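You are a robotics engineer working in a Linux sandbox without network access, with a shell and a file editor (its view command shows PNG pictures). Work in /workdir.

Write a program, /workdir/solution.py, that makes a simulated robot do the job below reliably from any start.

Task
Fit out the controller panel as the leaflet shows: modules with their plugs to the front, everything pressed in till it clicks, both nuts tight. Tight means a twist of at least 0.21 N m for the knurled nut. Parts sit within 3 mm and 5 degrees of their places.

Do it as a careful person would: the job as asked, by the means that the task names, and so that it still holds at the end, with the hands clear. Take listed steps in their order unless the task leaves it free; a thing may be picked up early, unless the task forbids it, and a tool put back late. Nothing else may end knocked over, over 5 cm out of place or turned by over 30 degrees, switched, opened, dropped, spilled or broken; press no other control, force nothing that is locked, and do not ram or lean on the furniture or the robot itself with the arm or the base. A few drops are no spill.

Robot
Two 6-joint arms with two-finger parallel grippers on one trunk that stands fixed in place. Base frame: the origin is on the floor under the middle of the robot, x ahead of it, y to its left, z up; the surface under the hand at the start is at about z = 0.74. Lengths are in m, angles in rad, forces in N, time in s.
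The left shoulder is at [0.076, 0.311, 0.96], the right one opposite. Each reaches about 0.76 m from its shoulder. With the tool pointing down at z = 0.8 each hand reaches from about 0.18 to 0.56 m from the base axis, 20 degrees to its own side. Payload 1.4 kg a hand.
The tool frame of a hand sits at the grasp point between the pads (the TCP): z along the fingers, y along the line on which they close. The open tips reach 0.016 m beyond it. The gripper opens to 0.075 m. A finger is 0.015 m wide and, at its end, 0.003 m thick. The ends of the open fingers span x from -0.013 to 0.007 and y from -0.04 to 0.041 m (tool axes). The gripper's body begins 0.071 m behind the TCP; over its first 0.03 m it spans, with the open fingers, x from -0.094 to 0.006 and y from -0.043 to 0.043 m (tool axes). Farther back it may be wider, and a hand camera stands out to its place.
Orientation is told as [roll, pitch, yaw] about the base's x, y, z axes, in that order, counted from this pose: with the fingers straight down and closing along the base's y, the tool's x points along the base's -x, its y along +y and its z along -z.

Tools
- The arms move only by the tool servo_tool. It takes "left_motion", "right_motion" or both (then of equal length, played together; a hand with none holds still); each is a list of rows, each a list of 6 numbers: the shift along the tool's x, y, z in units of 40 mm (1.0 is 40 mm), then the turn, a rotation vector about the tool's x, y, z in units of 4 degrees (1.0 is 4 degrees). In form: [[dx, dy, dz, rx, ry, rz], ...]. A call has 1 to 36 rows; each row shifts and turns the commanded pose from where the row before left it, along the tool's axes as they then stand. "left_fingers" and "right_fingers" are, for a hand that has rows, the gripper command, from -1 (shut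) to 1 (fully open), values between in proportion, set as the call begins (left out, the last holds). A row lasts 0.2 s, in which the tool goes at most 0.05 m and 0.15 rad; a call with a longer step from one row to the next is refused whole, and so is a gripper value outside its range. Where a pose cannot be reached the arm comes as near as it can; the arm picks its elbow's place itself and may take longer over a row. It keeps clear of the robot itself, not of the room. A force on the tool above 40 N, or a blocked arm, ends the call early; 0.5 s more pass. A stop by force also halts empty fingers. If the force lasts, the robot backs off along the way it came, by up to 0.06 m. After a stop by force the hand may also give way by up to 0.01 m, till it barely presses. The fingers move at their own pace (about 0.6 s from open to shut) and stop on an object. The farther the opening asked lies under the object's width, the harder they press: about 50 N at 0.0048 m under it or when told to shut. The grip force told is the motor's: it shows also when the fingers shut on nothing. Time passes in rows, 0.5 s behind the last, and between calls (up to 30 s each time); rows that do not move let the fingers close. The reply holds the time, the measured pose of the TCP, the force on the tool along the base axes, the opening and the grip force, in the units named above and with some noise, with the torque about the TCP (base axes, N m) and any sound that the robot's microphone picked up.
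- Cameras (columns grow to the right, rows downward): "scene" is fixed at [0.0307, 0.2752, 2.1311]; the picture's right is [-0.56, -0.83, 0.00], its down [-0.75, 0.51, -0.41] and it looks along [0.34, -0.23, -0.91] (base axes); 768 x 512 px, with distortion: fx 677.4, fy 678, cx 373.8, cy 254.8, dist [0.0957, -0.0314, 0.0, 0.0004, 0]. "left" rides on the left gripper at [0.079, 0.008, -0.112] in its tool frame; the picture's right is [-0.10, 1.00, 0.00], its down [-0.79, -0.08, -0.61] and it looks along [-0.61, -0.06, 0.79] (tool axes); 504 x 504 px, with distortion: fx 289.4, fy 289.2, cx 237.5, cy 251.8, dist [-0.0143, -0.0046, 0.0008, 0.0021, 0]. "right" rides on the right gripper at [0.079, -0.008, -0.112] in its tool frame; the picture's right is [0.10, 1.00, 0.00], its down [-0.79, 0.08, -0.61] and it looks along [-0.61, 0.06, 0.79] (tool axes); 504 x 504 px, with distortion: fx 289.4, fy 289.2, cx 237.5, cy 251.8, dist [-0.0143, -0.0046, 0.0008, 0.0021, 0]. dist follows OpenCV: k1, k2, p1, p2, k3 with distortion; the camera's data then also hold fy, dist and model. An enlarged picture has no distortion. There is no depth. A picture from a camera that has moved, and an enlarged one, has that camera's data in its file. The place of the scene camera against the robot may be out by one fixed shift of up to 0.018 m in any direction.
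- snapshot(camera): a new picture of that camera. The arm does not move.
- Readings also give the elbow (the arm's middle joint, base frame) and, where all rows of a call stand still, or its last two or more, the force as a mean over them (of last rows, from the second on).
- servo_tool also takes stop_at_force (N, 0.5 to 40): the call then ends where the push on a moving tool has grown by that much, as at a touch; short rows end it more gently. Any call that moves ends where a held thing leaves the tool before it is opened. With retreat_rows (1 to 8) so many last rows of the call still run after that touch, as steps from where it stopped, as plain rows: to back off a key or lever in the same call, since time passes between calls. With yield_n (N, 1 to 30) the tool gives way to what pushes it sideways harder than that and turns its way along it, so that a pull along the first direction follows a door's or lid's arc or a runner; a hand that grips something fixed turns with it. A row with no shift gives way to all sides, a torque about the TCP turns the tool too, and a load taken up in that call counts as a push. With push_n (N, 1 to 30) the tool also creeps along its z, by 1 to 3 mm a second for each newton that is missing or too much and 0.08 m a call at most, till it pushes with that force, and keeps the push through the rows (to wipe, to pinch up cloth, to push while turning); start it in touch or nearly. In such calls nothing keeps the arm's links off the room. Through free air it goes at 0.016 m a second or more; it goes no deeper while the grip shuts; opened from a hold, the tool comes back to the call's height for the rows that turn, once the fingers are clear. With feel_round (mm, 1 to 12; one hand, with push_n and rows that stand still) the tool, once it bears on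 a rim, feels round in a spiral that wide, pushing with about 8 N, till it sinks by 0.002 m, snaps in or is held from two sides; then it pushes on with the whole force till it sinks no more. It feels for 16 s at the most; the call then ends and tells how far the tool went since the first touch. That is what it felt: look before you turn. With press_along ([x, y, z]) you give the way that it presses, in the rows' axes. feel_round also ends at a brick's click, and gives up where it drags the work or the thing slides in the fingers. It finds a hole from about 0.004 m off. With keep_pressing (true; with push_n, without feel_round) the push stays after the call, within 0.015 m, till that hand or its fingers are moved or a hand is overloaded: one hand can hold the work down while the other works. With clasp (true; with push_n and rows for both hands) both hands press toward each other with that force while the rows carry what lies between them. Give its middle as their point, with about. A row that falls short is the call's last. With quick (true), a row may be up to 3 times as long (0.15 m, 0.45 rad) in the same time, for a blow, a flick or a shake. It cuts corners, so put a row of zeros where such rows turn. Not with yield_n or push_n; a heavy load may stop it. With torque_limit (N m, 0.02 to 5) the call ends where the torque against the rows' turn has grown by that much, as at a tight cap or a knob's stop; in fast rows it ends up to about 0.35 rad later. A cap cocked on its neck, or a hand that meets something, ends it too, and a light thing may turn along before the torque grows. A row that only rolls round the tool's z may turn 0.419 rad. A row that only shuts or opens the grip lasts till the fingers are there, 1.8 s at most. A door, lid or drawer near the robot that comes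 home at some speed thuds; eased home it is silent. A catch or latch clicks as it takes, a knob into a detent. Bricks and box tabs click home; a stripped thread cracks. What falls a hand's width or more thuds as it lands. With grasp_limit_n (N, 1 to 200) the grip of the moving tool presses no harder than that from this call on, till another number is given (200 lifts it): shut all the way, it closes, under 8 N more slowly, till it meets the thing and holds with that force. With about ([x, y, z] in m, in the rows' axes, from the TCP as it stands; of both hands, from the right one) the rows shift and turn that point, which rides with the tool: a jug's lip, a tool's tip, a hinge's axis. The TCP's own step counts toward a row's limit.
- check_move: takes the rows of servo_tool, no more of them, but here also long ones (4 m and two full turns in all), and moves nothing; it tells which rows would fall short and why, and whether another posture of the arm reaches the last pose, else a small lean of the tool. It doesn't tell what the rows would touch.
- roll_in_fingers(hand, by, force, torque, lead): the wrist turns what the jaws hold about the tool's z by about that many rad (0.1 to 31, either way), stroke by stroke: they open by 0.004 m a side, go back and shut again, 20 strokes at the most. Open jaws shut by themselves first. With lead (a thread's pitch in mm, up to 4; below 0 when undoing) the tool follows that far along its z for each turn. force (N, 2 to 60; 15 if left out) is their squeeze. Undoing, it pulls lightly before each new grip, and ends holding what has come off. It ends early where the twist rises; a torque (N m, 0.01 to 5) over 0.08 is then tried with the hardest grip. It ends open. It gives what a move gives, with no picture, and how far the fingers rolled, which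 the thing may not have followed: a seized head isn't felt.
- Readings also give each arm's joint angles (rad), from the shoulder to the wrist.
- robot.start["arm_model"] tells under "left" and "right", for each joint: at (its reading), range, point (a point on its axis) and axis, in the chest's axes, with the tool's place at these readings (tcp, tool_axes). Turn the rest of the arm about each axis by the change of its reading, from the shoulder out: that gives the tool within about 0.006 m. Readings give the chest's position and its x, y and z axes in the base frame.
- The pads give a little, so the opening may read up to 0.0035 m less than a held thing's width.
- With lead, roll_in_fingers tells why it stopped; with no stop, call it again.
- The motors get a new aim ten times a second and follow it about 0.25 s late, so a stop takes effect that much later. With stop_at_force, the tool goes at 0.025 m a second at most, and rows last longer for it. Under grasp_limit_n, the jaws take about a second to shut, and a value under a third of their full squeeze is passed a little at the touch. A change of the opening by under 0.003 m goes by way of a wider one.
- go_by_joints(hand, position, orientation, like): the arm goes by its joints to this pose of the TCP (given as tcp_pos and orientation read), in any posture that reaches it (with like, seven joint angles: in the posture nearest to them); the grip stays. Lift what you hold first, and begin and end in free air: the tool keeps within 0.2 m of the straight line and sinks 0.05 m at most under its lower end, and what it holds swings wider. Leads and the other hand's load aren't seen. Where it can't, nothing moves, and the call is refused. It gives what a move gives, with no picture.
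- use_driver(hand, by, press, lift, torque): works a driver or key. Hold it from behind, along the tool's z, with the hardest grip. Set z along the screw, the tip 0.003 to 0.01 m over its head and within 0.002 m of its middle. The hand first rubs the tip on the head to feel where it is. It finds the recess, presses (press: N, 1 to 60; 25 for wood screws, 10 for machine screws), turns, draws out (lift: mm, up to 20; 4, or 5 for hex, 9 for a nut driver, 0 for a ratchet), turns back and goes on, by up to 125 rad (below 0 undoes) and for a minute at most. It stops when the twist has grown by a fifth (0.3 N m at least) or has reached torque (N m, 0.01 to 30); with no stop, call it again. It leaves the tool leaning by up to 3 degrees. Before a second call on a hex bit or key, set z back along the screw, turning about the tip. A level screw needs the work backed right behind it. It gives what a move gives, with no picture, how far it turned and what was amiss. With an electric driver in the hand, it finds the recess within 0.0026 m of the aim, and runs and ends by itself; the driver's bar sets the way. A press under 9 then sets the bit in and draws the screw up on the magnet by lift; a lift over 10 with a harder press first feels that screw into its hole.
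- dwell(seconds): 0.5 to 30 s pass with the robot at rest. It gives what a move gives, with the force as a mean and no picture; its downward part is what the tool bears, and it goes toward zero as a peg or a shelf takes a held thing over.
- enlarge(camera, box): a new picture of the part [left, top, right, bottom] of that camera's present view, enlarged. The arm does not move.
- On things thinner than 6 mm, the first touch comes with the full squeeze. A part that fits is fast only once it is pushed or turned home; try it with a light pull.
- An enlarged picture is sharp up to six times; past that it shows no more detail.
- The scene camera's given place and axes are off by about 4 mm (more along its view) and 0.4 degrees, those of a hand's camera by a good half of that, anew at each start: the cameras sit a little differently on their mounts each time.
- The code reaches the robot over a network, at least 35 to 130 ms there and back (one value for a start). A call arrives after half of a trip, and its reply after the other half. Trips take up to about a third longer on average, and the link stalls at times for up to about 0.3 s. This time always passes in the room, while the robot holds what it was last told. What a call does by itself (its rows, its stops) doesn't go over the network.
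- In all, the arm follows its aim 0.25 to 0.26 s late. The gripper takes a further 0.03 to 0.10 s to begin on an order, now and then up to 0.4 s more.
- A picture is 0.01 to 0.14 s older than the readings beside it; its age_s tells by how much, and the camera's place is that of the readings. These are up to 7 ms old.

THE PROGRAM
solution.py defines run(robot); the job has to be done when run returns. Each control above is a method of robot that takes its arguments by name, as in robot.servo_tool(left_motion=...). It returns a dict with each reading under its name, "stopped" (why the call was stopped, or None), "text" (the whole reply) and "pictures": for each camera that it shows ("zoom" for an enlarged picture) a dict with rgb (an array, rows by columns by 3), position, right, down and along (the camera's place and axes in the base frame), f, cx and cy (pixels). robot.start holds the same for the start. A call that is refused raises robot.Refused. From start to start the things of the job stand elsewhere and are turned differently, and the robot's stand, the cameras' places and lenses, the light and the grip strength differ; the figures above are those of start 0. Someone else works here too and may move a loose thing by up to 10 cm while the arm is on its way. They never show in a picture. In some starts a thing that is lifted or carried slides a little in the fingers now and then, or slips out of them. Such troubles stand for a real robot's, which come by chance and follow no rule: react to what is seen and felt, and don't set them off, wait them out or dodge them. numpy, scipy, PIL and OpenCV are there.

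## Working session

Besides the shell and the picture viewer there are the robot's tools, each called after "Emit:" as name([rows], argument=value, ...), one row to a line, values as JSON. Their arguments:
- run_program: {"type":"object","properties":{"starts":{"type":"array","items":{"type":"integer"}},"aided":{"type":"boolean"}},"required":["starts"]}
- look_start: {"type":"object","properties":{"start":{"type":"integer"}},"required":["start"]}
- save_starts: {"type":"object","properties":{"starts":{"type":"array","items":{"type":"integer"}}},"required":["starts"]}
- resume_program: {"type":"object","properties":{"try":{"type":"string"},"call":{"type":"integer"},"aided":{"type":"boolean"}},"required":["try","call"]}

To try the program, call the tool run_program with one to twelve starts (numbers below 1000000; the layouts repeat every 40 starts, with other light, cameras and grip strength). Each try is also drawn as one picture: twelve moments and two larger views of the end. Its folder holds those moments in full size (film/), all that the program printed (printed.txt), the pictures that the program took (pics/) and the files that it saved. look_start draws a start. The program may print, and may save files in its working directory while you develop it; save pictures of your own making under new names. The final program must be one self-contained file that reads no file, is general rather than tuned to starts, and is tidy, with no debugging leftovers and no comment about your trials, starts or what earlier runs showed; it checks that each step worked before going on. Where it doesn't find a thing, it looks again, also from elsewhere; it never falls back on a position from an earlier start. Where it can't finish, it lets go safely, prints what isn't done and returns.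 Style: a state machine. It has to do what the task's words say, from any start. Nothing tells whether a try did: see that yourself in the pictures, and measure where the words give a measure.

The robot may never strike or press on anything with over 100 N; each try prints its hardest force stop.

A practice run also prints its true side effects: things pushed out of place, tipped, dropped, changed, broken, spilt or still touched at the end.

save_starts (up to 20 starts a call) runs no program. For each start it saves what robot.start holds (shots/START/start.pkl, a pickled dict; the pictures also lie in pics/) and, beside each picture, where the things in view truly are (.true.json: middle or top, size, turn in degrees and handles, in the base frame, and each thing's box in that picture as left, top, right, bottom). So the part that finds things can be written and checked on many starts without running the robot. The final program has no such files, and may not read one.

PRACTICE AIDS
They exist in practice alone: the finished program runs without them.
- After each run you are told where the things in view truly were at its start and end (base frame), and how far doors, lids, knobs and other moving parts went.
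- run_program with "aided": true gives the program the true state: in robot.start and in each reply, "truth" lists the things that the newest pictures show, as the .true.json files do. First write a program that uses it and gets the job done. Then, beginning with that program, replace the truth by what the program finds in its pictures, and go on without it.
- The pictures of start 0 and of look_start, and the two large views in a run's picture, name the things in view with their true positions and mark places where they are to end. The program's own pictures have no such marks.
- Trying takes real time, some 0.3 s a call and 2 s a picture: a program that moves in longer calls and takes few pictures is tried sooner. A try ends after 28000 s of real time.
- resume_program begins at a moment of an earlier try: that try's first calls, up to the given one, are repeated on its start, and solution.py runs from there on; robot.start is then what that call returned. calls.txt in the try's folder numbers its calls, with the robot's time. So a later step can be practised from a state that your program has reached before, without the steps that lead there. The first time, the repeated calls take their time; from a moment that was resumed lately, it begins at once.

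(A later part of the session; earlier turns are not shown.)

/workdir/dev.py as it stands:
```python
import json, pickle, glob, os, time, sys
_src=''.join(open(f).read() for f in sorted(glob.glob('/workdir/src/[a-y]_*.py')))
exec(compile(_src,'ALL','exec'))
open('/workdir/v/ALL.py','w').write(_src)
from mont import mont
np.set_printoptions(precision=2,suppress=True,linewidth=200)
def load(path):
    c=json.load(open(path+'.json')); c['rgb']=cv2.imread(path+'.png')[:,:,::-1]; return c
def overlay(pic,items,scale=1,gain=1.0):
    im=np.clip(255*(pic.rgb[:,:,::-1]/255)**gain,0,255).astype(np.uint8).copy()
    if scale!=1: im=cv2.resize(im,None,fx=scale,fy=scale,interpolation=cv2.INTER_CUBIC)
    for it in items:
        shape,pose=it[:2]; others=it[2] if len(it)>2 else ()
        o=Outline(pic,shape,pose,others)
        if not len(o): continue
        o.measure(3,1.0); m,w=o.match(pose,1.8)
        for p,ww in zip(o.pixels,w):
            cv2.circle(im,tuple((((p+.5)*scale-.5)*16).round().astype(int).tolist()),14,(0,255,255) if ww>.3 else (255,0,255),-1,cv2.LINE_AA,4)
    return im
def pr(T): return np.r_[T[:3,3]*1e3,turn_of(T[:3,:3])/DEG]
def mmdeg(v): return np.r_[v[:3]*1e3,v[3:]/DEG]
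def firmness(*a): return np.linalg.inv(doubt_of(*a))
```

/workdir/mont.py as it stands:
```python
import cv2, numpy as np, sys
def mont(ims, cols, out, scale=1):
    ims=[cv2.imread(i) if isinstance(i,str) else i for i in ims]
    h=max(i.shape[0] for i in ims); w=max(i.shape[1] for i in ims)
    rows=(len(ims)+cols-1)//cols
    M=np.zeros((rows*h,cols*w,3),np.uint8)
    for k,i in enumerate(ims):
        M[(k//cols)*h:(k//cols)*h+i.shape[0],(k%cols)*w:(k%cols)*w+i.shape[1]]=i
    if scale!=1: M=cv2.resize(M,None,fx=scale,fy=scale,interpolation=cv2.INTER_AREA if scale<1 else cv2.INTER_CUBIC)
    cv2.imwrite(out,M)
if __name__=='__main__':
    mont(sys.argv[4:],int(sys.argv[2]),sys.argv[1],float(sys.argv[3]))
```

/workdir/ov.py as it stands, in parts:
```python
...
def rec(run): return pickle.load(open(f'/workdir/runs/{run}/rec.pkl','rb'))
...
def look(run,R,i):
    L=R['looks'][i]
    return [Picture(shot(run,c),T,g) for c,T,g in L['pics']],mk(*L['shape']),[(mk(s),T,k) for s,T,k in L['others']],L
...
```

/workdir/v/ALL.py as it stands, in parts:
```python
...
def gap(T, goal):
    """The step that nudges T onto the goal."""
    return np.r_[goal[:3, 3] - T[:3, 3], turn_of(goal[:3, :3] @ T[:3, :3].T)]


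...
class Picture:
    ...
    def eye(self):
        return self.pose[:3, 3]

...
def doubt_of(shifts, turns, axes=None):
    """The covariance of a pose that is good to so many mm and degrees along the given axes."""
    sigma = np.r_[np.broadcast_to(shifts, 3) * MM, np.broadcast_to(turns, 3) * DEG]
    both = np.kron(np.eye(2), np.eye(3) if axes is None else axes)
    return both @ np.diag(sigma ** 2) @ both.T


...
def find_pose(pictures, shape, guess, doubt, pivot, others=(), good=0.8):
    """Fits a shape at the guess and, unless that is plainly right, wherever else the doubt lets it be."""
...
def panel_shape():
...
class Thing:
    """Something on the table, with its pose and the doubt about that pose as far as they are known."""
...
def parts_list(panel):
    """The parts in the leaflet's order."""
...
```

```bash
cd /workdir; cat devtail.py; cat seq.py; cat plan.py; cat build.py; cat ed.py; cat show.sh; cat fake.py | head -80
```

```text
# ======== development instrumentation (not part of the final program)
import pickle as _pickle, time as _time, traceback as _tb
_LOG = open('log.txt', 'w'); _REC = []; _N = [0]; _T = [0.0]; _LOOKS = []
np.set_printoptions(precision=1, suppress=True, linewidth=220)
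def log(*a):
    print(f'[{_N[0]} {_T[0]:.0f}s]', *a, file=_LOG, flush=True)
def md(v): return np.r_[v[:3] * 1e3, v[3:] / DEG]
def pr(T): return np.r_[T[:3, 3] * 1e3, turn_of(T[:3, :3]) / DEG]
_STD = ('t:', 'left_', 'right_', 'chest ', 'left joints', 'right joints')
class Spy:
    def __init__(s, robot): s._r = robot; s.start = robot.start; s.Refused = robot.Refused
    def __getattr__(s, name):
        def call(**k):
            r = getattr(s._r, name)(**k); _N[0] += 1; _T[0] = r.get('t', _T[0])
            for shot in r.get('pictures', {}).values(): shot['call'] = _N[0]
            _REC.append((name, k, {a: b if a != 'pictures' else {c: {e: f for e, f in d.items() if e != 'rgb'} for c, d in b.items()} for a, b in r.items()}))
            extra = [l for l in r['text'].split('\n') if l and not l.startswith(_STD + ('stops so far',))]
            if (extra and name not in ('snapshot', 'enlarge')) or r['stopped']: log('   >>', name, r['stopped'], ' | '.join(extra)[:400])
            return r
        return call
_pinit = Picture.__init__
def _pi(self, shot, *a, **k):
    _pinit(self, shot, *a, **k); self.call = shot.get('call', 0)
Picture.__init__ = _pi
_find = find_pose
def find_pose(pictures, shape, guess, doubt, pivot, others=(), **k):
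    t = _time.process_time(); f = _find(pictures, shape, guess, doubt, pivot, others, **k)
    name = next((th.name for th in _THINGS if th.shape is shape), '?')
    own = apply(inv(guess), pivot)
    log(f'   fit#{len(_LOOKS)} {name} {f.score:.2f}/{f.count} d', md(np.r_[apply(f.pose, own) - pivot, gap(guess, f.pose)[3:]]), 'prior', md(np.sqrt(np.diag(doubt))), 'post', md(np.sqrt(np.diag(f.doubt))) if f.doubt is not None else None, f'{_time.process_time() - t:.1f}s')
    _LOOKS.append(dict(name=name, pics=[(p.call, p.pose.copy(), p.grain) for p in pictures], shape=(shape.solids, shape.edges), guess=guess, doubt=doubt, pivot=pivot, pose=f.pose, score=f.score, post=f.doubt, others=[(o.solids, T, s) for o, T, s in others]))
    return f
_correct = Arm.correct; _FIX = []
def _co(self, thing, fit, point):
    _FIX.append(dict(side=self.side, name=thing.name, q=self.q.copy(), sense=self.sense.copy(), seen=inv(self.pose) @ fit.pose, pose=thing.pose.copy(), post=fit.doubt, point=point, call=_N[0], aim=self.aim.copy()))
    return _correct(self, thing, fit, point)
Arm.correct = _co
_THINGS = []
_hinit = Hand.__init__
def _hi(self, robot, side, things):
    global _THINGS
    _THINGS = things; _hinit(self, robot, side, things)
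Hand.__init__ = _hi
def _desc(m, part):
    if m is None: return 'NONE'
    G = m.target @ m.held; lean = np.degrees(np.arccos(-G[2, 2])); hd = lambda T: np.degrees(np.arctan2(-T[0, 1], T[1, 1]))
    tip = apply(m.held, FINGER_TIP * MM) / MM
    return (f"{m.hand.side} lean {lean:.0f} " + (f"from {hd(part.pose @ m.entry):.0f} " if part.pose is not None else '') + f"to {hd(G):.0f} tip {tip.round(0)} skew {np.degrees(np.linalg.norm(gap(m.entry, m.held)[3:])):.0f} "
            + (f'seat dz {(m.target[2, 3] - part.goal[2, 3]) / MM:.0f}' if np.linalg.norm(m.target[:2, 3] - part.goal[:2, 3]) < .01 else f'stand {pr(m.target)}') + f' cost {m.cost:.1f}')
def _wrap(name):
    inner = getattr(Job, name)
    def state(self):
        log(f'== {name}', self.part.name if self.part else '')
        t = _time.process_time(); nxt = inner(self); h = self.hand
        if name in ('survey', 'find', 'tour', 'look_around'):
            log('   ', ' | '.join(f'{th.name} {None if th.pose is None else pr(th.pose).round(0)}' for th in self.things if name == 'survey' or th is self.part or th.pose is None))
        if name in ('plan', 'carry'): log('   ', _desc(self.move, self.part))
        if name == 'land' and self.miss is not None: log('    miss', md(self.miss), 'F', h.reading('wrist_force'))
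        if name == 'push': log('    read', md(self.part.off_seat(h.pose @ h.hold)), 'hardest', round(self.descent.hardest, 1))
        if name == 'pick' and h.load: log('    opening', round(h.opening, 1), 'hold vs plan', pr(self.move.held @ h.hold))
        if name in ('screw', 'reach_nut') and self.heights: log('    height', round(self.heights[-1], 2), 'start err', md(gap(self.strokes.start(self.heights[-1]), h.pose)))
        if name == 'check' and self.part.pose is not None: log('    off seat', md(self.part.off_seat(self.part.pose)))
        if _time.process_time() - t > 4: log(f'    cpu {_time.process_time() - t:.0f}s')
        if _T[0] > _LIMIT[0]: raise SystemExit
        return nxt
    state.__name__ = name; setattr(Job, name, state)
_finish = Job.finish
def _skip(self):
    if not self.waiting or self.panel.pose is None or not _SKIP: return _finish(self)
    log('!!!! GIVING UP on', self.waiting[0].name); print('gave up on', self.waiting[0].name)
    self.tries.clear(); h = self.hand
    if h is not None:
        with contextlib.suppress(Trouble):
            if h.load: self.set_down()
        with contextlib.suppress(Trouble):
            h.load = None; h.send(h.q + h.lag[:, 0], min(h.opening + 12, 75), grasp_limit_n=200); h.glide([h.aloft(raised(h.pose, .03))], .5)
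    p = self.waiting.pop(0)
    self.waiting[:] = [o for o in self.waiting if not (p.kind is MODULE and o.kind is PLUG and o.colour == p.colour)]
    return self.choose
_skip.__name__ = 'finish'; Job.finish = _skip
for _n, _f in list(vars(Job).items()):
    if callable(_f) and getattr(_f, '__code__', None) is not None and _f.__code__.co_argcount == 1 and _n not in ('run', 'scene_view', 'measure_nut', 'way_home') and not _n.startswith('_'): _wrap(_n)
_search = search
def search(view, thing, known):
    f = _search(view, thing, known); log(f'   search {thing.name} {f.score:.2f}'); return f
_lip = Hand.load_in_place
def _li(self):
    p = _lip(self); log('    in place', None if p is None else md(self.load.off_seat(p))); return p
Hand.load_in_place = _li
_tight = Strokes.tighten
def _ti(self):
    h = self.hand; n = len(_REC); ok = _tight(self); s = h.side
    log('    tighten', ok, 'head', [round(np.degrees(r[s + '_orientation'][2]), 1) for _, _, r in _REC[n:]], 'open', [round(r[s + '_opening'] * 1e3, 1) for _, _, r in _REC[n:]], 'Tz', [r[s + '_wrist_torque'][2] for _, _, r in _REC[n:]]); return ok
Strokes.tighten = _ti
_dp = Descent.press
def _pp(self, force, step, steer=(0, 0), wiggle=0.0, twist=0.0):
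    h = self.hand; a = h.pose; _dp(self, force, step, steer, wiggle, twist)
    W = np.linalg.solve(h.chain.jacobian(h.q, self.point).T, (h.aim - h.q - self.lead) * STIFFNESS)
    log(f'    pressed {h.side[0]} lean {np.degrees(np.arccos(-a[2, 2])):.0f} asked {force:.1f} step', np.asarray(step) * 1e3, 'got', W[:3], 'moved', md(gap(a, h.pose)))
Descent.press = _pp
_tr = Trouble.__init__
def _tro(self, *a): _tr(self, *a); log('    TROUBLE', *a)
Trouble.__init__ = _tro
_LIMIT = [2600]; _SKIP = True
def _start_number(robot):
    p = np.array(robot.start['pictures']['scene']['position'])
    return next((n for n, q in _STARTS.items() if np.linalg.norm(p - q) < 1e-3), None)
_survey = Job.calibrate
def _sv(self):
    nxt = _survey(self); n = _start_number(self.robot); keep = _PLAN.get(n)
    if keep is not None and len(self.waiting) == 20: self.waiting[:] = [self.waiting[i] for i in keep]
    return nxt
_sv.__name__ = 'calibrate'; Job.calibrate = _sv
_run = run
def run(robot):
    try: _run(Spy(robot))
    except SystemExit: print('dev time limit')
    except Exception: log(_tb.format_exc()); print(_tb.format_exc()[-600:])
    finally: _pickle.dump(dict(start={a: b for a, b in robot.start.items() if a != 'pictures'}, rec=_REC, looks=_LOOKS, fix=_FIX), open('rec.pkl', 'wb'))
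import sys,re,glob
pat=sys.argv[1]; 
for run in sys.argv[2:]:
  for f in sorted(glob.glob(f'runs/{run}*/log.txt'),key=lambda f:int(re.search(r'start(\d+)',f)[1])):
    cur=None; out=[]
    def flush():
        if cur and re.search(pat,cur) and out: print(f.split('/')[1][4:],cur,':',' '.join(out))
    for l in open(f):
        m=re.match(r'\[(\d+) (\d+)s\] (.*)',l)
        if not m: continue
        c,t,x=m[1],m[2],m[3].strip(); x=re.sub(r'\s+',' ',x).replace('[ ','[')
        if x.startswith('=='):
            w=x.split(' ',2); st=w[1]; nm=w[2] if len(w)>2 else ''
            if st=='choose': continue
            if nm!=cur: flush(); cur=nm; out=[]
            if st in('press','push','back_off','set_down','look_around','find','fitted','pick','hover','reach_nut','tighten'): out.append({'press':'\n    PRESS','push':'PUSH','pick':'\n   pick','hover':'hov'}.get(st,st)+(f'@{c}' if st in('press','push','pick','look_around','back_off','reach_nut') else ''))
            if st=='screw': out.append('s')
            if st=='land': out.append('.')
        elif 'heard: snap' in x: out.append('SNAP')
        elif x.startswith('TROUBLE'): out.append('!'+('blk' if 'blocked' in x else 'slip' if 'slipped' in x else 'left' if 'left the' in x else 'F40'))
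        elif x.startswith('off seat'): out.append('off'+x[9:])
        elif re.match(r'(left|right) lean \d+ to',x): out.append('('+re.sub(r' tip.*skew \d+','',x).replace('left lean ','L').replace('right lean ','R').split(' cost')[0]+')')
        elif x.startswith('pressed'): out.append(x.split()[1]+x.split()[3]+'/'+x.split()[5]+'N')
        elif 'GIVING' in x: out.append('GIVEUP')
    flush()
_M = list(range(10)); _R = list(range(10, 17)); _B = [17, 18, 19]
_PLAN = {}
import sys,glob
src=''.join(open(f).read() for f in sorted(glob.glob('/workdir/src/[a-y]_*.py')))
for extra in sys.argv[1:]: src+='\n\n'+open(extra).read()
compile(src,'solution.py','exec');open('/workdir/solution.py','w').write(src);print(len(src.split('\n')),'lines')
def rep(path, *pairs):
    s=open('/workdir/'+path).read()
    for a,b in zip(pairs[::2],pairs[1::2]):
        assert s.count(a)==1,(path,s.count(a),a[:70]); s=s.replace(a,b)
    open('/workdir/'+path,'w').write(s)
def cut(path,a,b,new):
    s=open('/workdir/'+path).read(); assert s.count(a)==1,(s.count(a),a); i=s.index(a); j=len(s) if b is None else s.index(b,i+1)
    open('/workdir/'+path,'w').write(s[:i]+new+s[j:])
show () 
{ 
    grep -v "   search" runs/$1/log.txt | awk -v a=$2 -v b=$3 '{n=substr($1,2)+0} n>=a && n<=b' | grep -v "== land\|== adjust\|== push" | sed 's/  */ /g; s/ prior.*//; s/ the commanded.*//' | cut -c1-${4:-130}
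}
"""A crude stand-in robot (no physics, start pictures only) to catch programming errors before a real try."""
import pickle,json,sys,os,numpy as np,copy
os.makedirs('/tmp/fake',exist_ok=True)
d=pickle.load(open('/workdir/shots/0/start.pkl','rb'));d['truth']=json.load(open('/workdir/shots/0/pics/000_scene.true.json'))['things']
g={};exec(compile(open('/workdir/solution.py').read().replace("open('log.txt'","open('/tmp/fake/log.txt'"),'solution.py','exec'),g);os.chdir('/tmp/fake')
from scipy.spatial.transform import Rotation as Rot
class Robot:
    class Refused(Exception): pass
    def __init__(s):
        s.start=d;s.r={k:v for k,v in d.items()};s.A={h:g['Arm'](s,h) for h in ('left','right')};s.T={h:a.chain.pose(a.q) for h,a in s.A.items()}
    def reply(s,p={}):
        s.r['pictures']=p;s.r['text']='';return dict(s.r)
    def servo_tool(s,**k):
        for h,a in s.A.items():
            rows=k.get(h+'_motion',[]);assert len(rows)<=36
            for r in rows:
                r=np.array(r);assert np.linalg.norm(r[:3])*.04<=.05 and np.linalg.norm(r[3:])*4*np.pi/180<=.15
                s.T[h]=s.T[h]@g['frame'](r[:3]*.04,g['turn'](r[3:]*4*np.pi/180));s.r['t']+=.2
            a.q=a.chain.inverse(s.T[h])
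            if rows and a.chain.slack(a.q)<-.1: print('unreachable',h,a.chain.slack(a.q))
            s.r[h+'_tcp_pos']=s.T[h][:3,3];s.r[h+'_orientation']=Rot.from_matrix(s.T[h][:3,:3]@g['TOOL_DOWN']).as_euler('xyz');s.r[h+'_joint angles']=np.insert(a.q,2,0)
            if h+'_fingers' in k: s.r[h+'_opening']=max(.0375*(k[h+'_fingers']+1),J[0].move.width*1e-3 if J[0].move else 0)
        s.r['t']+=.6
        return s.reply()
    def snapshot(s,camera): return s.reply({camera:dict(d['pictures'][camera])})
    def enlarge(s,camera,box): return s.reply({'zoom':dict(d['pictures'][camera])})
g['SEEN']=-1
_f=g['_find']
def ff(pictures,shape,guess,doubt,pivot,others=(),**k):
    if len(sys.argv)>1:_f(pictures,shape,guess,doubt,pivot,others,**k)
    return g['Fit'](guess,1,100,doubt*.1)
g['_find']=ff
J=[];_ji=g['Job'].__init__
def ji(s,r): _ji(s,r);J.append(s)
g['Job'].__init__=ji
Robot.enlarge=lambda s,camera,box: s.reply({'zoom':dict(d['pictures'][camera])})
_p=g['Descent'].press
def pp(s,*a,**k): _p(s,*a,**k);s.hand.sounds.append('snap');s.hand.send(s.path[-1]+(s.path[-1]-s.path[-2]))
g['Descent'].press=pp
_r=g['Descent'].run
def rr(s,*a,**k): _r(s,*a,**k);s.hand.send(s.path[-1]+(s.path[-1]-s.path[-2])*(2 if J[0].part.kind.name=='nut' else 4 if J[0].part.kind.name=='bar' else 0))
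g['Descent'].run=rr
g['run'](Robot());print(os.popen('tail -3 /tmp/fake/log.txt').read())
```

```bash
cd /workdir; cat ov.py; cat an8.py; cat an17.py; cat feas.py; ls runs | tail -15; ls runs/013_start0 | head; du -sh runs
```

```text
"""ov.py RUN look1 look2 ... : overlays of logged fits; 'c12' shows the picture of call 12"""
from dev import *
def rec(run): return pickle.load(open(f'/workdir/runs/{run}/rec.pkl','rb'))
_M={}
def shot(run,call):
    if run not in _M:
        calls=[i+1 for i,(n,k,r) in enumerate(rec(run)['rec']) if r.get('pictures')]
        files=sorted((f for f in glob.glob(f'/workdir/runs/{run}/pics/*.png') if '/000_' not in f),key=lambda f:int(os.path.basename(f).split('_')[0]))
        _M[run]=dict(zip(calls[::-1],files[::-1]))
    return load(_M[run][call][:-4])
def mk(solids,edges=()):
    s=Shape();s.solids=list(solids);s.edges=list(edges);return s
def look(run,R,i):
    L=R['looks'][i]
    return [Picture(shot(run,c),T,g) for c,T,g in L['pics']],mk(*L['shape']),[(mk(s),T,k) for s,T,k in L['others']],L
if __name__=='__main__':
    ims=[];cols=4;scale=.75
    for a in sys.argv[1:]:
        if '_' in a: run=a;R=rec(run)
        elif a[0]=='s': scale=float(a[1:])
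        elif a[0]=='n': cols=int(a[1:])
        elif a[0]=='c':
            im=(255*(shot(run,int(a[1:]))['rgb'][:,:,::-1]/255)**.75).astype(np.uint8).copy();cv2.putText(im,a,(5,20),0,.7,(255,255,255),2);ims.append(im)
        else:
            pics,S,O,L=look(run,R,int(a))
            for p in pics:
                im=overlay(p,[(S,L['pose'],O)],gain=.75);cv2.putText(im,f"{a} {L['name']} {L['score']:.2f}",(5,20),0,.7,(255,255,255),2);ims.append(im)
    mont(ims,min(cols,len(ims)),'/workdir/v/a.png',scale)
from dev import *
run=sys.argv[1]; a,b=int(sys.argv[2]),int(sys.argv[3]); side=sys.argv[4]
R=pickle.load(open(f'runs/{run}/rec.pkl','rb'))
np.set_printoptions(precision=1,suppress=True,linewidth=200)
for i,(n,k,r) in enumerate(R['rec'],1):
    if a<=i<=b:
        if 'pictures' in r and r['pictures']:
            s=list(r['pictures'].values())[0]; print(i,n,'age',s.get('age_s'),np.array(s['position'])*1e3)
        else: print(i,n,len(k.get(side+'_motion',[])),round(r['t'],1),np.array(r[side+'_tcp_pos'])*1e3,np.degrees(r[side+'_orientation']),(np.array(r[side+'_joint angles'])*1e3).astype(int),r[side+'_wrist_force'])
for f in R['fix']:
    if a<=f['call']<=b: print(f['call'],f['name'],'q',f['q']*1e3,'sense',f['sense'])
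from an12 import *
np.set_printoptions(precision=0,suppress=True,linewidth=220)
run=sys.argv[1];a,b=map(int,sys.argv[2:4])
for c in calls(run):
    if a<=c['i']<=b:
        ch=c['ch']; print(c['i'],c['s'][0],len(c['seq'])-1,'cmd',c['seq'][-1][:3,3]*1e3,'act',c['after'][:3,3]*1e3,'aim',ch.inverse(c['seq'][-1])*1e3,'aim-q',(ch.inverse(c['seq'][-1])-ch.inverse(c['after']))*1e3,[l[:150] for l in c['r']['text'].split('\n') if not l.startswith(('t:','left_','right_','chest','left j','right j','stops so'))])
print(ch.low,ch.high,round(ch.straight,3))
from dev import *
class Rb: pass
def world(n):
    r=Rb(); r.start=pickle.load(open(f'shots/{n}/start.pkl','rb')); T=json.load(open(f'shots/{n}/pics/000_scene.true.json'))['things']
    panel=Thing('panel',panel_shape(),False).lies(frame([.574,.030,.74]),doubt_of(.15,.07)); parts=parts_list(panel)
    def P(t,z=.74): return frame([*t['centre'][:2],z])@yawed((t['yaw']+90)*DEG)
    D=doubt_of((2.5,2.5,.3),(.3,.3,3))
    for p,nm in zip(parts,('power','processor','safety','input','output')):
        for t in T:
            if t['name'].startswith(nm): p.lies(P(t),D)
    for p in parts[5:10]: p.lies(frame([.48,dict(red=.249,white=.287,blue=.325,grey=.363,yellow=.401)[p.colour],.743]),D)
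    R=[t for t in T if 'relay' in t['name']]
    for p,t in zip([parts[i] for i in (10,11,13,12)],R): p.lies(P(t),D)
    for p in parts[14:17]: p.lies(frame([.565,dict(red=-.187,yellow=-.225,green=-.263)[p.colour],.743]),D)
    for t in T:
        if 'bar' in t['name']: parts[17].lies(frame([*t['centre'][:2],t['centre'][2]-.004])@yawed(t['yaw']*DEG),D)
    rng=np.random.default_rng(n)
    for p,y in zip(parts[18:],(-.34,-.39)): p.lies(frame([rng.uniform(.5,.78),y,.74]),D)
    fix=[Thing('plug rack',rack_shape(192,9),False).lies(frame([.48,.325,.74]),D),Thing('fuse rack',rack_shape(114,14),False).lies(frame([.565,-.225,.74]),D),Thing('rest',rest_shape(),False).lies(frame([.657,-.2,.74]),D)]
    return r,panel,parts,[panel]+parts+fix
def desc(m):
    if m is None: return 'NONE'
    T=m.part.pose@m.entry; G=m.target@m.held; lean=lambda T:np.degrees(np.arccos(-T[2,2])); hd=lambda T:np.degrees(np.arctan2(-T[0,1],T[1,1]))
    tip=apply(m.held,FINGER_TIP*MM)/MM
    return f"{m.hand.side[0]}{lean(T):.0f}@{hd(T):.0f}>{hd(G):.0f} a{tip[0]:.0f}d{m.part.kind.height-tip[2]:.0f}"+(f" sk{np.degrees(np.linalg.norm(gap(m.entry,m.held)[3:])):.0f}" if not np.allclose(m.entry,m.held) else '')+('' if m.final else f' ST({m.target[0,3]:.2f},{m.target[1,3]:.2f})')+f' c{m.cost:.1f}'
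if __name__=='__main__':
  sel=eval(sys.argv[2]) if len(sys.argv)>2 else range(20)
  for n in eval(sys.argv[1]):
    r,panel,parts,things=world(n); H=[Hand(r,s,things) for s in HANDS]; out=[]; t=time.time()
    for i,p in enumerate(parts):
        if p.pose is not None and i in sel:
            o=f'{i}({p.pose[0,3]:.2f},{p.pose[1,3]:.2f},{yaw_of(p.pose)/DEG:.0f})' if p.kind in(MODULE,BAR,NUT) else f'{i}'
            for k in range(3):
                m=Planner(H,p,things).next_move(); o+=' '+desc(m)
                if m is None or m.final: break
                p.pose=m.target
            out.append(o)
        p.pose=p.goal
    print(n,' | '.join(out),f'{time.time()-t:.0f}s',flush=True)
011_start17
011_start18
011_start6
011_start7
012_start0
013_start0
013_start11
013_start13
013_start14
013_start2
013_start3
013_start5
013_start7
013_start8
013_start9
calls.txt
film
film.png
log.txt
pics
printed.txt
rec.pkl
solution.py
2.6G	runs
```

```bash
cd /workdir; python seq.py 'module' 013_start0 013_start2 013_start3 013_start8 013_start11 | cut -c1-330
```

```text
start0 grey module : 
   pick@32 (L40 to -0 seat dz 0) hov . PUSH@44 SNAP l40/14.7N off[-0.8 0. 0.5 0.4 0.3 -0. ] fitted
start0 white module : 
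   pick@51 (L61 to -0 seat dz 6) hov . PUSH@64 l59/7.0N off[0.9 -0.3 4.6 5.9 2.4 -0. ] 
    PRESS@70 !blk 
    PRESS@77 !blk 
    PRESS@84 SNAP !blk 
    PRESS@91 !blk 
    PRESS@98 !blk 
    PRESS@105 !blk 
   pick@114 set_down 
   pick@129 (L46 to 0 seat dz 6) hov . PUSH@141 l46/7.0N off[-0.3 0.3 5.8 5.1 -0.8 -0. ] 
   pick@150 set_down GIVEUP
start0 yellow module : 
   pick@168 (L50 to -0 seat dz 0) hov . PUSH@180 SNAP !blk (L50 to -0 seat dz 0) hov . PUSH@190 !blk (L45 to -0 seat dz 0) hov . PUSH@200 SNAP !blk (L42 to -0 seat dz 0) hov . back_off@210 hov . . . . . PUSH@226 l48/15.4N l46/15.4N off[20.2 -27.9 170. -10.1 -13.9 -0.9] look_around@234 find look_around@249 find find 
   pick@306 set_down look_around@321 
   pick@325 set_down 
   pick@340 set_down 
   pick@355 (L50 to -0 seat dz 0) hov . PUSH@367 !blk GIVEUP set_down
start0 blue module : 
   pick@382 (L55 to -0 seat dz 0) hov . PUSH@394 !blk (L54 to -0 seat dz 0) hov . . PUSH@406 !blk (L52 to -0 seat dz 0) hov . . PUSH@418 SNAP !blk (L51 to -0 seat dz 0) hov . PUSH@428 !blk (L50 to -0 seat dz 0) hov . PUSH@438 !blk (L48 to -0 seat dz 0) hov back_off@444 hov . back_off@452 set_down 
   pick@464 (R42 to -0 seat dz 0) hov . PUSH@476 SNAP r42/12.8N off[0.1 0.1 0.6 -0. 0.6 -0.2] fitted
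start0 red module : 
   pick@484 (L60 to -0 seat dz 6) hov . PUSH@496 l60/7.0N off[-0.6 0.5 4.8 5.2 2.9 1.1] 
    PRESS@502 SNAP !blk 
    PRESS@510 r60/15.0N r60/15.0N off[-0.3 -0.4 -1.3 1.5 2.2 -1.7] 
    PRESS@518 r60/15.0N r60/15.0N off[-0.2 -0.4 0. 1.5 2.1 -2.5] fitted
start2 grey module : 
   pick@31 (L70 to 0 seat dz 0) hov . . PUSH@45 l70/10.5N off[-0.2 1. 0.4 0.4 -0.1 1.3] 
    PRESS@51 l46/16.2N l45/16.2N off[-0.9 -0.2 0.9 0.1 -0.1 -0. ] 
    PRESS@59 l45/16.2N l44/16.2N off[-0.7 -0.4 1.1 0. -0.1 0.1] 
    PRESS@67 l45/16.2N l44/16.2N off[-0.6 -0.3 1. 0.1 -0.2 0.1] fitted
start2 white module : 
   pick@77 (L40 to 0 seat dz 6) hov . PUSH@89 l39/7.0N off[-0. 0.1 0.2 0.1 -0.1 -0.3] 
    PRESS@95 l56/15.3N l55/15.3N off[0. -0. 0.2 0. -0.1 -0.5] 
    PRESS@103 l55/15.3N l55/15.3N off[-0.1 0. 0.3 -0. -0.1 -0.4] 
    PRESS@111 l55/15.3N l55/15.3N off[-0.6 -0.3 0.5 -0. 0. 0. ] fitted
start2 yellow module : 
   pick@121 (L45 to 0 seat dz 6) hov . PUSH@133 l46/7.0N off[-0.1 0.2 5.3 5. -0.2 0.1] 
    PRESS@139 SNAP l60/15.0N off[-0.3 -0.3 0.4 -0.3 -0. 0.1] fitted
start2 blue module : 
   pick@148 (L52 to 0 seat dz 6) hov . PUSH@160 l50/7.0N off[-0.7 0.1 5.5 6. -0.2 0. ] 
    PRESS@166 SNAP l55/13.7N off[0.2 -0.3 0.8 -2.4 0. -0.5] fitted
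start2 red module : 
   pick@175 set_down 
   pick@191 (R40 to 0 seat dz 6) hov . PUSH@203 r40/7.0N off[0.3 -0.3 4.2 4.1 0.3 -0. ] 
    PRESS@209 !blk 
    PRESS@216 SNAP r40/13.3N off[-0.1 -0.6 1.2 -4.5 -0.4 -0. ] fitted
start3 grey module : 
   pick@29 (L34 to -0 seat dz 0) hov . . PUSH@43 SNAP l34/15.1N off[-0.7 -0. 0.6 -0. -0.3 -0. ] fitted
start3 white module : 
   pick@50 (L59 to 0 seat dz 6) hov . PUSH@62 l59/7.0N off[1.9 -0.9 6. 6.8 1.5 0.1] 
    PRESS@68 !blk 
    PRESS@75 SNAP l61/15.0N off[-0.4 0. 1.2 -2.5 0.1 0.6] fitted
start3 yellow module : 
   pick@84 (L45 to -0 seat dz 6) hov . PUSH@96 l45/7.0N off[-0. -0. 5.7 4.6 -0.7 0.3] 
    PRESS@102 SNAP l50/14.2N off[0.6 -0.7 1. -5.3 0.1 -0.3] fitted
start3 blue module : 
   pick@111 (L48 to -0 seat dz 6) hov . PUSH@123 l49/7.0N off[-0.3 0.2 5.6 4.8 -1. 0. ] 
    PRESS@129 SNAP !blk 
    PRESS@136 !blk 
    PRESS@143 !blk 
    PRESS@150 !blk 
    PRESS@157 !blk 
    PRESS@164 !blk 
   pick@174 (R70 to 90 seat dz 6) hov back_off@183 hov . . PUSH@193 r71/7.0N off[0. -1.3 7. 2.5 0.8 0.6] 
   pick@201 (R64 to 90 seat dz 0) hov . back_off@214 set_down 
   pick@225 (R69 to 90 seat dz 0) hov . . . PUSH@241 SNAP r70/13.0N off[-0.1 -0.2 0.8 0.3 0.5 0.6] fitted
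start3 red module : 
   pick@249 (L55 to -0 seat dz 6) hov . PUSH@261 l55/7.0N off[0.8 -0.4 5.4 6.3 1. 0.3] 
    PRESS@267 !blk 
    PRESS@275 r60/13.7N !blk 
    PRESS@283 SNAP !blk 
    PRESS@290 r60/13.7N r59/13.7N off[0.3 -0.6 -1.1 1.3 3. 1.1] fitted
start8 grey module : 
   pick@29 (L34 to 0 seat dz 0) hov . PUSH@41 SNAP l34/14.1N off[-0.6 -0. 0.7 -0.4 -0.3 -0. ] fitted
start8 white module : 
   pick@48 (L51 to -0 seat dz 6) hov . PUSH@60 l50/7.0N off[0.5 -0.5 4.9 5.5 -0.2 0.2] 
    PRESS@66 l55/14.3N SNAP l55/14.3N off[-0.6 -0.3 1.3 -2. 0.2 -0.3] fitted
start8 yellow module : 
   pick@76 (L45 to -0 seat dz 6) hov . PUSH@88 l45/7.0N off[0.8 -0.6 3.8 5.4 -0.2 -0.1] 
    PRESS@94 l51/13.5N SNAP l50/13.5N off[0.7 -0.4 0.4 -2.4 -0. -0.4] fitted
start8 blue module : 
   pick@104 !slip find 
   pick@122 (L50 to 0 seat dz 6) hov . PUSH@135 l50/7.0N off[0.8 -0.2 4.3 4. -0.2 0.1] 
    PRESS@141 SNAP l56/13.1N off[0.3 -0.4 1. -5.4 -0.2 -0.1] fitted
start8 red module : 
   pick@150 (L55 to 0 seat dz 6) hov . PUSH@162 l55/7.0N off[2.4 -1.2 3.6 5.1 0.9 -0.2] 
    PRESS@168 l61/12.8N l60/12.8N off[0.8 -0.1 2.8 -7.1 1.1 -0.5] 
    PRESS@176 SNAP l61/12.9N off[0.1 -0.2 1. -1.4 1.3 0.1] fitted
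start11 grey module : 
   pick@29 (L34 to 1 seat dz 0) hov . PUSH@41 l34/12.6N SNAP l33/12.6N off[-0.3 0.1 0.5 0.2 -0.4 -0.3] fitted
start11 white module : 
   pick@50 (L41 to 0 seat dz 6) hov . PUSH@63 l40/7.0N off[0.4 -0.7 4.2 6.4 0.4 0. ] 
    PRESS@69 SNAP !blk 
    PRESS@76 l40/12.5N l39/12.5N off[-0.2 -0.2 1.1 -4.8 0.7 -0.1] 
    PRESS@84 !blk 
    PRESS@91 l35/13.1N l34/13.1N off[-0.3 -0.2 0.5 -0.5 -0.4 -0.5] fitted
start11 yellow module : 
   pick@101 (L45 to 0 seat dz 6) hov . PUSH@113 l45/7.0N off[1.3 -1.1 4.2 5.7 -0.2 -0.6] 
    PRESS@119 !blk 
    PRESS@126 SNAP l42/12.0N off[0.3 -1.5 -0.2 -0.4 -0.5 -0.3] fitted
start11 blue module : 
   pick@135 (L44 to 0 seat dz 6) hov . . PUSH@149 l43/7.0N off[1. -0.6 3.8 6.6 1. 0.2] 
    PRESS@155 !blk 
    PRESS@163 r55/12.3N SNAP r53/12.3N off[1. -1.5 -1.3 -3.8 3.9 -2.3] fitted
start11 red module : 
   pick@174 (L55 to 0 seat dz 6) hov . . . PUSH@190 l55/7.0N off[1.2 -0.5 5.2 4.8 0.1 0.3] 
    PRESS@196 !blk 
    PRESS@204 r39/12.6N r37/12.6N off[-0.2 -0.3 2.1 -6.4 -0.5 -0.1] 
    PRESS@212 SNAP !blk 
    PRESS@219 !blk 
    PRESS@226 r49/12.7N r48/12.7N off[-0.2 -0.3 2.1 -6.4 -0.5 -0.1] look_around@234 find find 
   pick@294 
   pick@301 
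    PRESS@308 !blk look_around@317 
   pick@321 (R51 to 74 seat dz 6) hov . PUSH@334 r52/7.0N r52/7.0N . PUSH@340 r52/7.0N r52/7.0N . PUSH@346 r52/7.0N r52/7.0N off[1.1 5.9 5. 2.2 3.9 0.6] 
   pick@357 set_down GIVEUP
```

```bash
cd /workdir; cat an12.py; cat an16.py; cat an19.py; cat dev.py
```

```text
from dev import *
import sys
def tp(r,s): return frame(r[s+'_tcp_pos'], Rotation.from_euler('xyz',r[s+'_orientation']).as_matrix()@TOOL_DOWN)
def calls(run):
    R=pickle.load(open(f'runs/{run}/rec.pkl','rb')); st=R['start']
    ch={s:Chain(st['arm_model'][s],frame(st['chest position'])) for s in HANDS}
    cmd={s:tp(st,s) for s in HANDS}; act=dict(cmd)
    for i,(n,k,r) in enumerate(R['rec'],1):
        if n=='servo_tool':
            for s in HANDS:
                if s+'_motion' in k:
                    seq=[cmd[s]]
                    for row in k[s+'_motion']:
                        row=np.array(row); seq.append(seq[-1]@frame(row[:3]*.04,turn(row[3:]*4*DEG)))
                    yield dict(i=i,s=s,seq=seq,before=act[s],after=tp(r,s),stop=r['stopped'],r=r,k=k,ch=ch[s])
                    act[s]=tp(r,s); cmd[s]=act[s] if r['stopped'] else seq[-1]
        elif n=='go_by_joints':
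            s=k['hand']; cmd[s]=frame(k['position'],Rotation.from_euler('xyz',k['orientation']).as_matrix()@TOOL_DOWN); act[s]=tp(r,s)
if __name__=='__main__':
    rows=[]
    for run in sorted(glob.glob(f'runs/{sys.argv[1]}_start*')):
        for c in calls(run[5:]):
            g=gap(c['after'],c['seq'][-1]); gb=gap(c['before'],c['seq'][-1])
            if np.linalg.norm(g[:3])>.07 and len(c['seq'])<17 and (not c['stop'] or 'blocked' in c['stop']):
                dq=c['ch'].inverse(c['seq'][-1])-c['ch'].inverse(c['after'])
                rows.append((run[9:],c['i'],c['s'][0],len(c['seq'])-1,np.linalg.norm(g[:3])*1e3,np.linalg.norm(g[3:])/DEG,np.linalg.norm(gb[:3])*1e3,np.linalg.norm(gb[3:])/DEG,bool(c['stop']),dq*1e3,c['ch'].inverse(c['seq'][-1]),c['ch'].slack(c['ch'].inverse(c['seq'][-1]))))
    pickle.dump(rows,open('v/rows.pkl','wb'))
    print(len(rows),sum(r[8] for r in rows))
    for lo in range(70,135,5):
        these=[r for r in rows if lo<=r[4]<lo+5]; print('gap',lo,len(these),sum(r[8] for r in these))
    for lo in range(8,24,1):
        these=[r for r in rows if lo<=r[5]<lo+1]; print('deg',lo,len(these),sum(r[8] for r in these))
from an12 import *
import re
np.set_printoptions(precision=1,suppress=True,linewidth=220,formatter={'float':lambda v:f'{v:5.1f}'})
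for run in sorted(glob.glob('runs/013_start*')):
    C={c['i']:c for c in calls(run[5:])}
    L=open(run+'/log.txt').read().split('\n'); last=None
    for n,l in enumerate(L):
        m=re.match(r'\[(\d+) \d+s\]\s+off seat \[(.*)\]',l)
        if m: last=np.array(m[2].split(),float)
        m=re.match(r'\[(\d+) \d+s\] == press (\w+) module',l)
        if not m: continue
        blk=[]
        for l2 in L[n+1:]:
            blk.append(l2)
            if 'off seat' in l2 or 'TROUBLE' in l2 or '== press' in l2: break
        if 'off seat' not in blk[-1] or last is None or last[2]<3: continue
        after=np.array(re.search(r'\[([^\[]*)\]$',blk[-1])[1].split(),float)
        p=[int(re.match(r'\[(\d+)',b)[1]) for b in blk if 'pressed' in b]
        if not p: continue
        land=C[p[0]-1]; rel=C[p[-1]+1]; s=land['s']
        top=lambda o: np.array([o[0]+64*o[4]*DEG,o[1]-64*o[3]*DEG,o[2]])
        tip=lambda T: apply(T,FINGER_TIP*MM)*1e3
        st=re.search(r'step \[(.*?)\]',[b for b in blk if 'pressed' in b][0])[1]
        print(run[9:],m[2][:3],s[0],len(p),'top',top(last),'->',top(after),'hand: land-hover',tip(land['after'])-tip(land['before']),'press',tip(C[p[-1]]['after'])-tip(land['after']),'relax',tip(rel['after'])-tip(land['after']))
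        last=after
from an12 import *
np.set_printoptions(precision=0,suppress=True,linewidth=220)
for run in sorted(glob.glob(f'runs/{sys.argv[1]}*')):
    if not os.path.exists(run+'/rec.pkl'): continue
    for c in calls(run[5:]):
        t=[l for l in c['r']['text'].split('\n') if not l.startswith(('t:','left_','right_','chest','left j','right j','stops so','stopped in','heard'))]
        if t: print(run[5:],c['i'],c['s'][0],len(c['seq'])-1,'q',c['ch'].inverse(c['after'])*1e3,'aim',c['ch'].inverse(c['seq'][-1])*1e3,t[0].replace('out of reach, approached as far as the arm can','OOR').replace("the arm can't take that pose from this posture","CANT")[:170])
import json, pickle, glob, os, time, sys
_src=''.join(open(f).read() for f in sorted(glob.glob('/workdir/src/[a-y]_*.py')))
exec(compile(_src,'ALL','exec'))
open('/workdir/v/ALL.py','w').write(_src)
from mont import mont
np.set_printoptions(precision=2,suppress=True,linewidth=200)
def load(path):
    c=json.load(open(path+'.json')); c['rgb']=cv2.imread(path+'.png')[:,:,::-1]; return c
def overlay(pic,items,scale=1,gain=1.0):
    im=np.clip(255*(pic.rgb[:,:,::-1]/255)**gain,0,255).astype(np.uint8).copy()
    if scale!=1: im=cv2.resize(im,None,fx=scale,fy=scale,interpolation=cv2.INTER_CUBIC)
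    for it in items:
        shape,pose=it[:2]; others=it[2] if len(it)>2 else ()
        o=Outline(pic,shape,pose,others)
        if not len(o): continue
        o.measure(3,1.0); m,w=o.match(pose,1.8)
        for p,ww in zip(o.pixels,w):
            cv2.circle(im,tuple((((p+.5)*scale-.5)*16).round().astype(int).tolist()),14,(0,255,255) if ww>.3 else (255,0,255),-1,cv2.LINE_AA,4)
    return im
def pr(T): return np.r_[T[:3,3]*1e3,turn_of(T[:3,:3])/DEG]
def mmdeg(v): return np.r_[v[:3]*1e3,v[3:]/DEG]
def firmness(*a): return np.linalg.inv(doubt_of(*a))
```

```bash
cd /workdir; cat > an20.py <<'EOF'
"""tilt of each fitted module, from the whole-view pictures of a run"""
from ov import *
np.set_printoptions(precision=1,suppress=True,linewidth=220)
run=sys.argv[1]; R=rec(run); a,b=int(sys.argv[2]),int(sys.argv[3])
panel=Thing('panel',panel_shape()); panel.pose=np.eye(4); parts=parts_list(panel)
last=-99
for i,L in enumerate(R['looks']):
    c,T,g=L['pics'][0]
    if L['name']=='panel' and a<=c<=b and g==1 and L['score']>.55 and c>last+5:
        last=c; pics,S,O,L=look(run,R,i); out=[]
        n=(len(S.solids)-len(panel.shape.solids))//2
        for k,p in enumerate(parts[:min(n,5)]):
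            oth=[(q.shape,L['pose']@q.seat,0) for q in parts[:n] if q is not p]+O+[(panel.shape,L['pose'],0)]
            G=L['pose']@p.seat
            f=find_pose(pics,p.shape,G,doubt_of((.6,.6,.7),(3,1,1)),G[:3,3],oth,good=1)
            d=mmdeg(gap(G,f.pose)); out.append(f'{d[3]:5.1f}({f.score:.2f})')
        print(c,' '.join(out))
EOF
python an20.py 013_start8 60 330; python an20.py 013_start2 140 330
```

```text
68  -1.4(0.95)
84  -1.5(0.99)  -1.8(0.79)
96  -1.6(0.98)  -2.8(0.99)
131  -1.7(1.00)  -2.7(0.98)  -2.3(0.84)
143  -1.6(0.94)  -2.8(0.99)  -2.9(0.98)
158  -1.2(0.98)  -1.8(1.00)  -2.2(0.99)  -4.3(0.71)
170  -0.3(0.94)  -2.9(0.93)  -2.9(0.95)  -4.2(0.69)
178  -0.7(0.93)  -3.1(0.86)  -3.4(0.95)  -5.2(0.83)
193  -0.8(0.96)  -1.6(0.84)  -2.0(0.96)  -3.8(0.86)  -0.3(0.95)
214   0.2(0.87)  -2.1(0.95)  -2.4(0.89)  -4.5(0.85)  -0.7(0.95)
235   0.0(0.94)  -0.3(0.94)  -2.5(0.96)  -4.6(0.84)  -0.5(0.90)
256   0.3(0.95)  -0.6(0.96)  -1.5(0.76)  -4.3(0.91)  -0.4(0.88)
279   0.3(0.97)  -1.2(0.92)  -2.1(0.92)  -2.6(0.70)  -0.7(0.96)
289   0.4(0.96)  -1.0(0.96)  -1.9(0.94)  -2.6(0.73)  -1.3(0.82)
305  -0.0(0.92)  -1.5(0.93)  -2.5(0.96)  -3.2(0.94)  -1.2(0.82)
320   0.1(0.90)  -0.3(0.94)  -0.8(0.86)  -0.3(0.53)   0.0(0.00)
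141  -0.1(0.94)   0.4(0.91)
156   0.1(0.84)   0.1(0.96)  -0.1(0.95)
168   0.0(0.96)   0.2(0.99)  -2.0(0.98)
199   0.4(0.88)   0.5(0.97)  -1.7(0.98)  -2.0(0.92)
211   0.3(0.97)   0.3(0.99)  -1.7(0.97)  -2.1(0.97)
218   0.1(0.98)  -0.1(0.98)  -2.0(0.98)  -2.4(0.97)
234  -0.1(0.95)  -0.0(0.72)  -1.9(0.94)  -2.4(0.88)  -3.2(0.86)
246  -0.1(0.95)   0.1(0.77)  -1.9(0.93)  -2.4(0.89)  -3.4(0.88)
254   0.0(0.94)   0.1(0.74)  -2.0(0.94)  -2.6(0.90)  -3.9(0.88)
262   0.4(0.98)   0.3(0.86)  -1.9(0.99)  -2.3(0.90)   0.0(0.00)
278  -0.0(0.80)   0.3(0.89)  -1.7(0.92)  -2.1(0.90)  -3.2(0.84)
290   0.4(0.96)   0.8(0.96)  -0.9(0.96)  -1.5(0.96)  -2.2(0.69)
298   0.6(0.95)   0.9(0.92)  -0.4(0.91)  -0.8(0.93)  -1.4(0.65)
306   0.4(0.96)   1.2(0.94)  -0.8(0.99)  -1.5(0.96)  -2.1(0.64)
322   0.3(0.97)   0.6(0.74)  -1.5(0.99)  -1.8(0.87)  -3.0(0.84)
```

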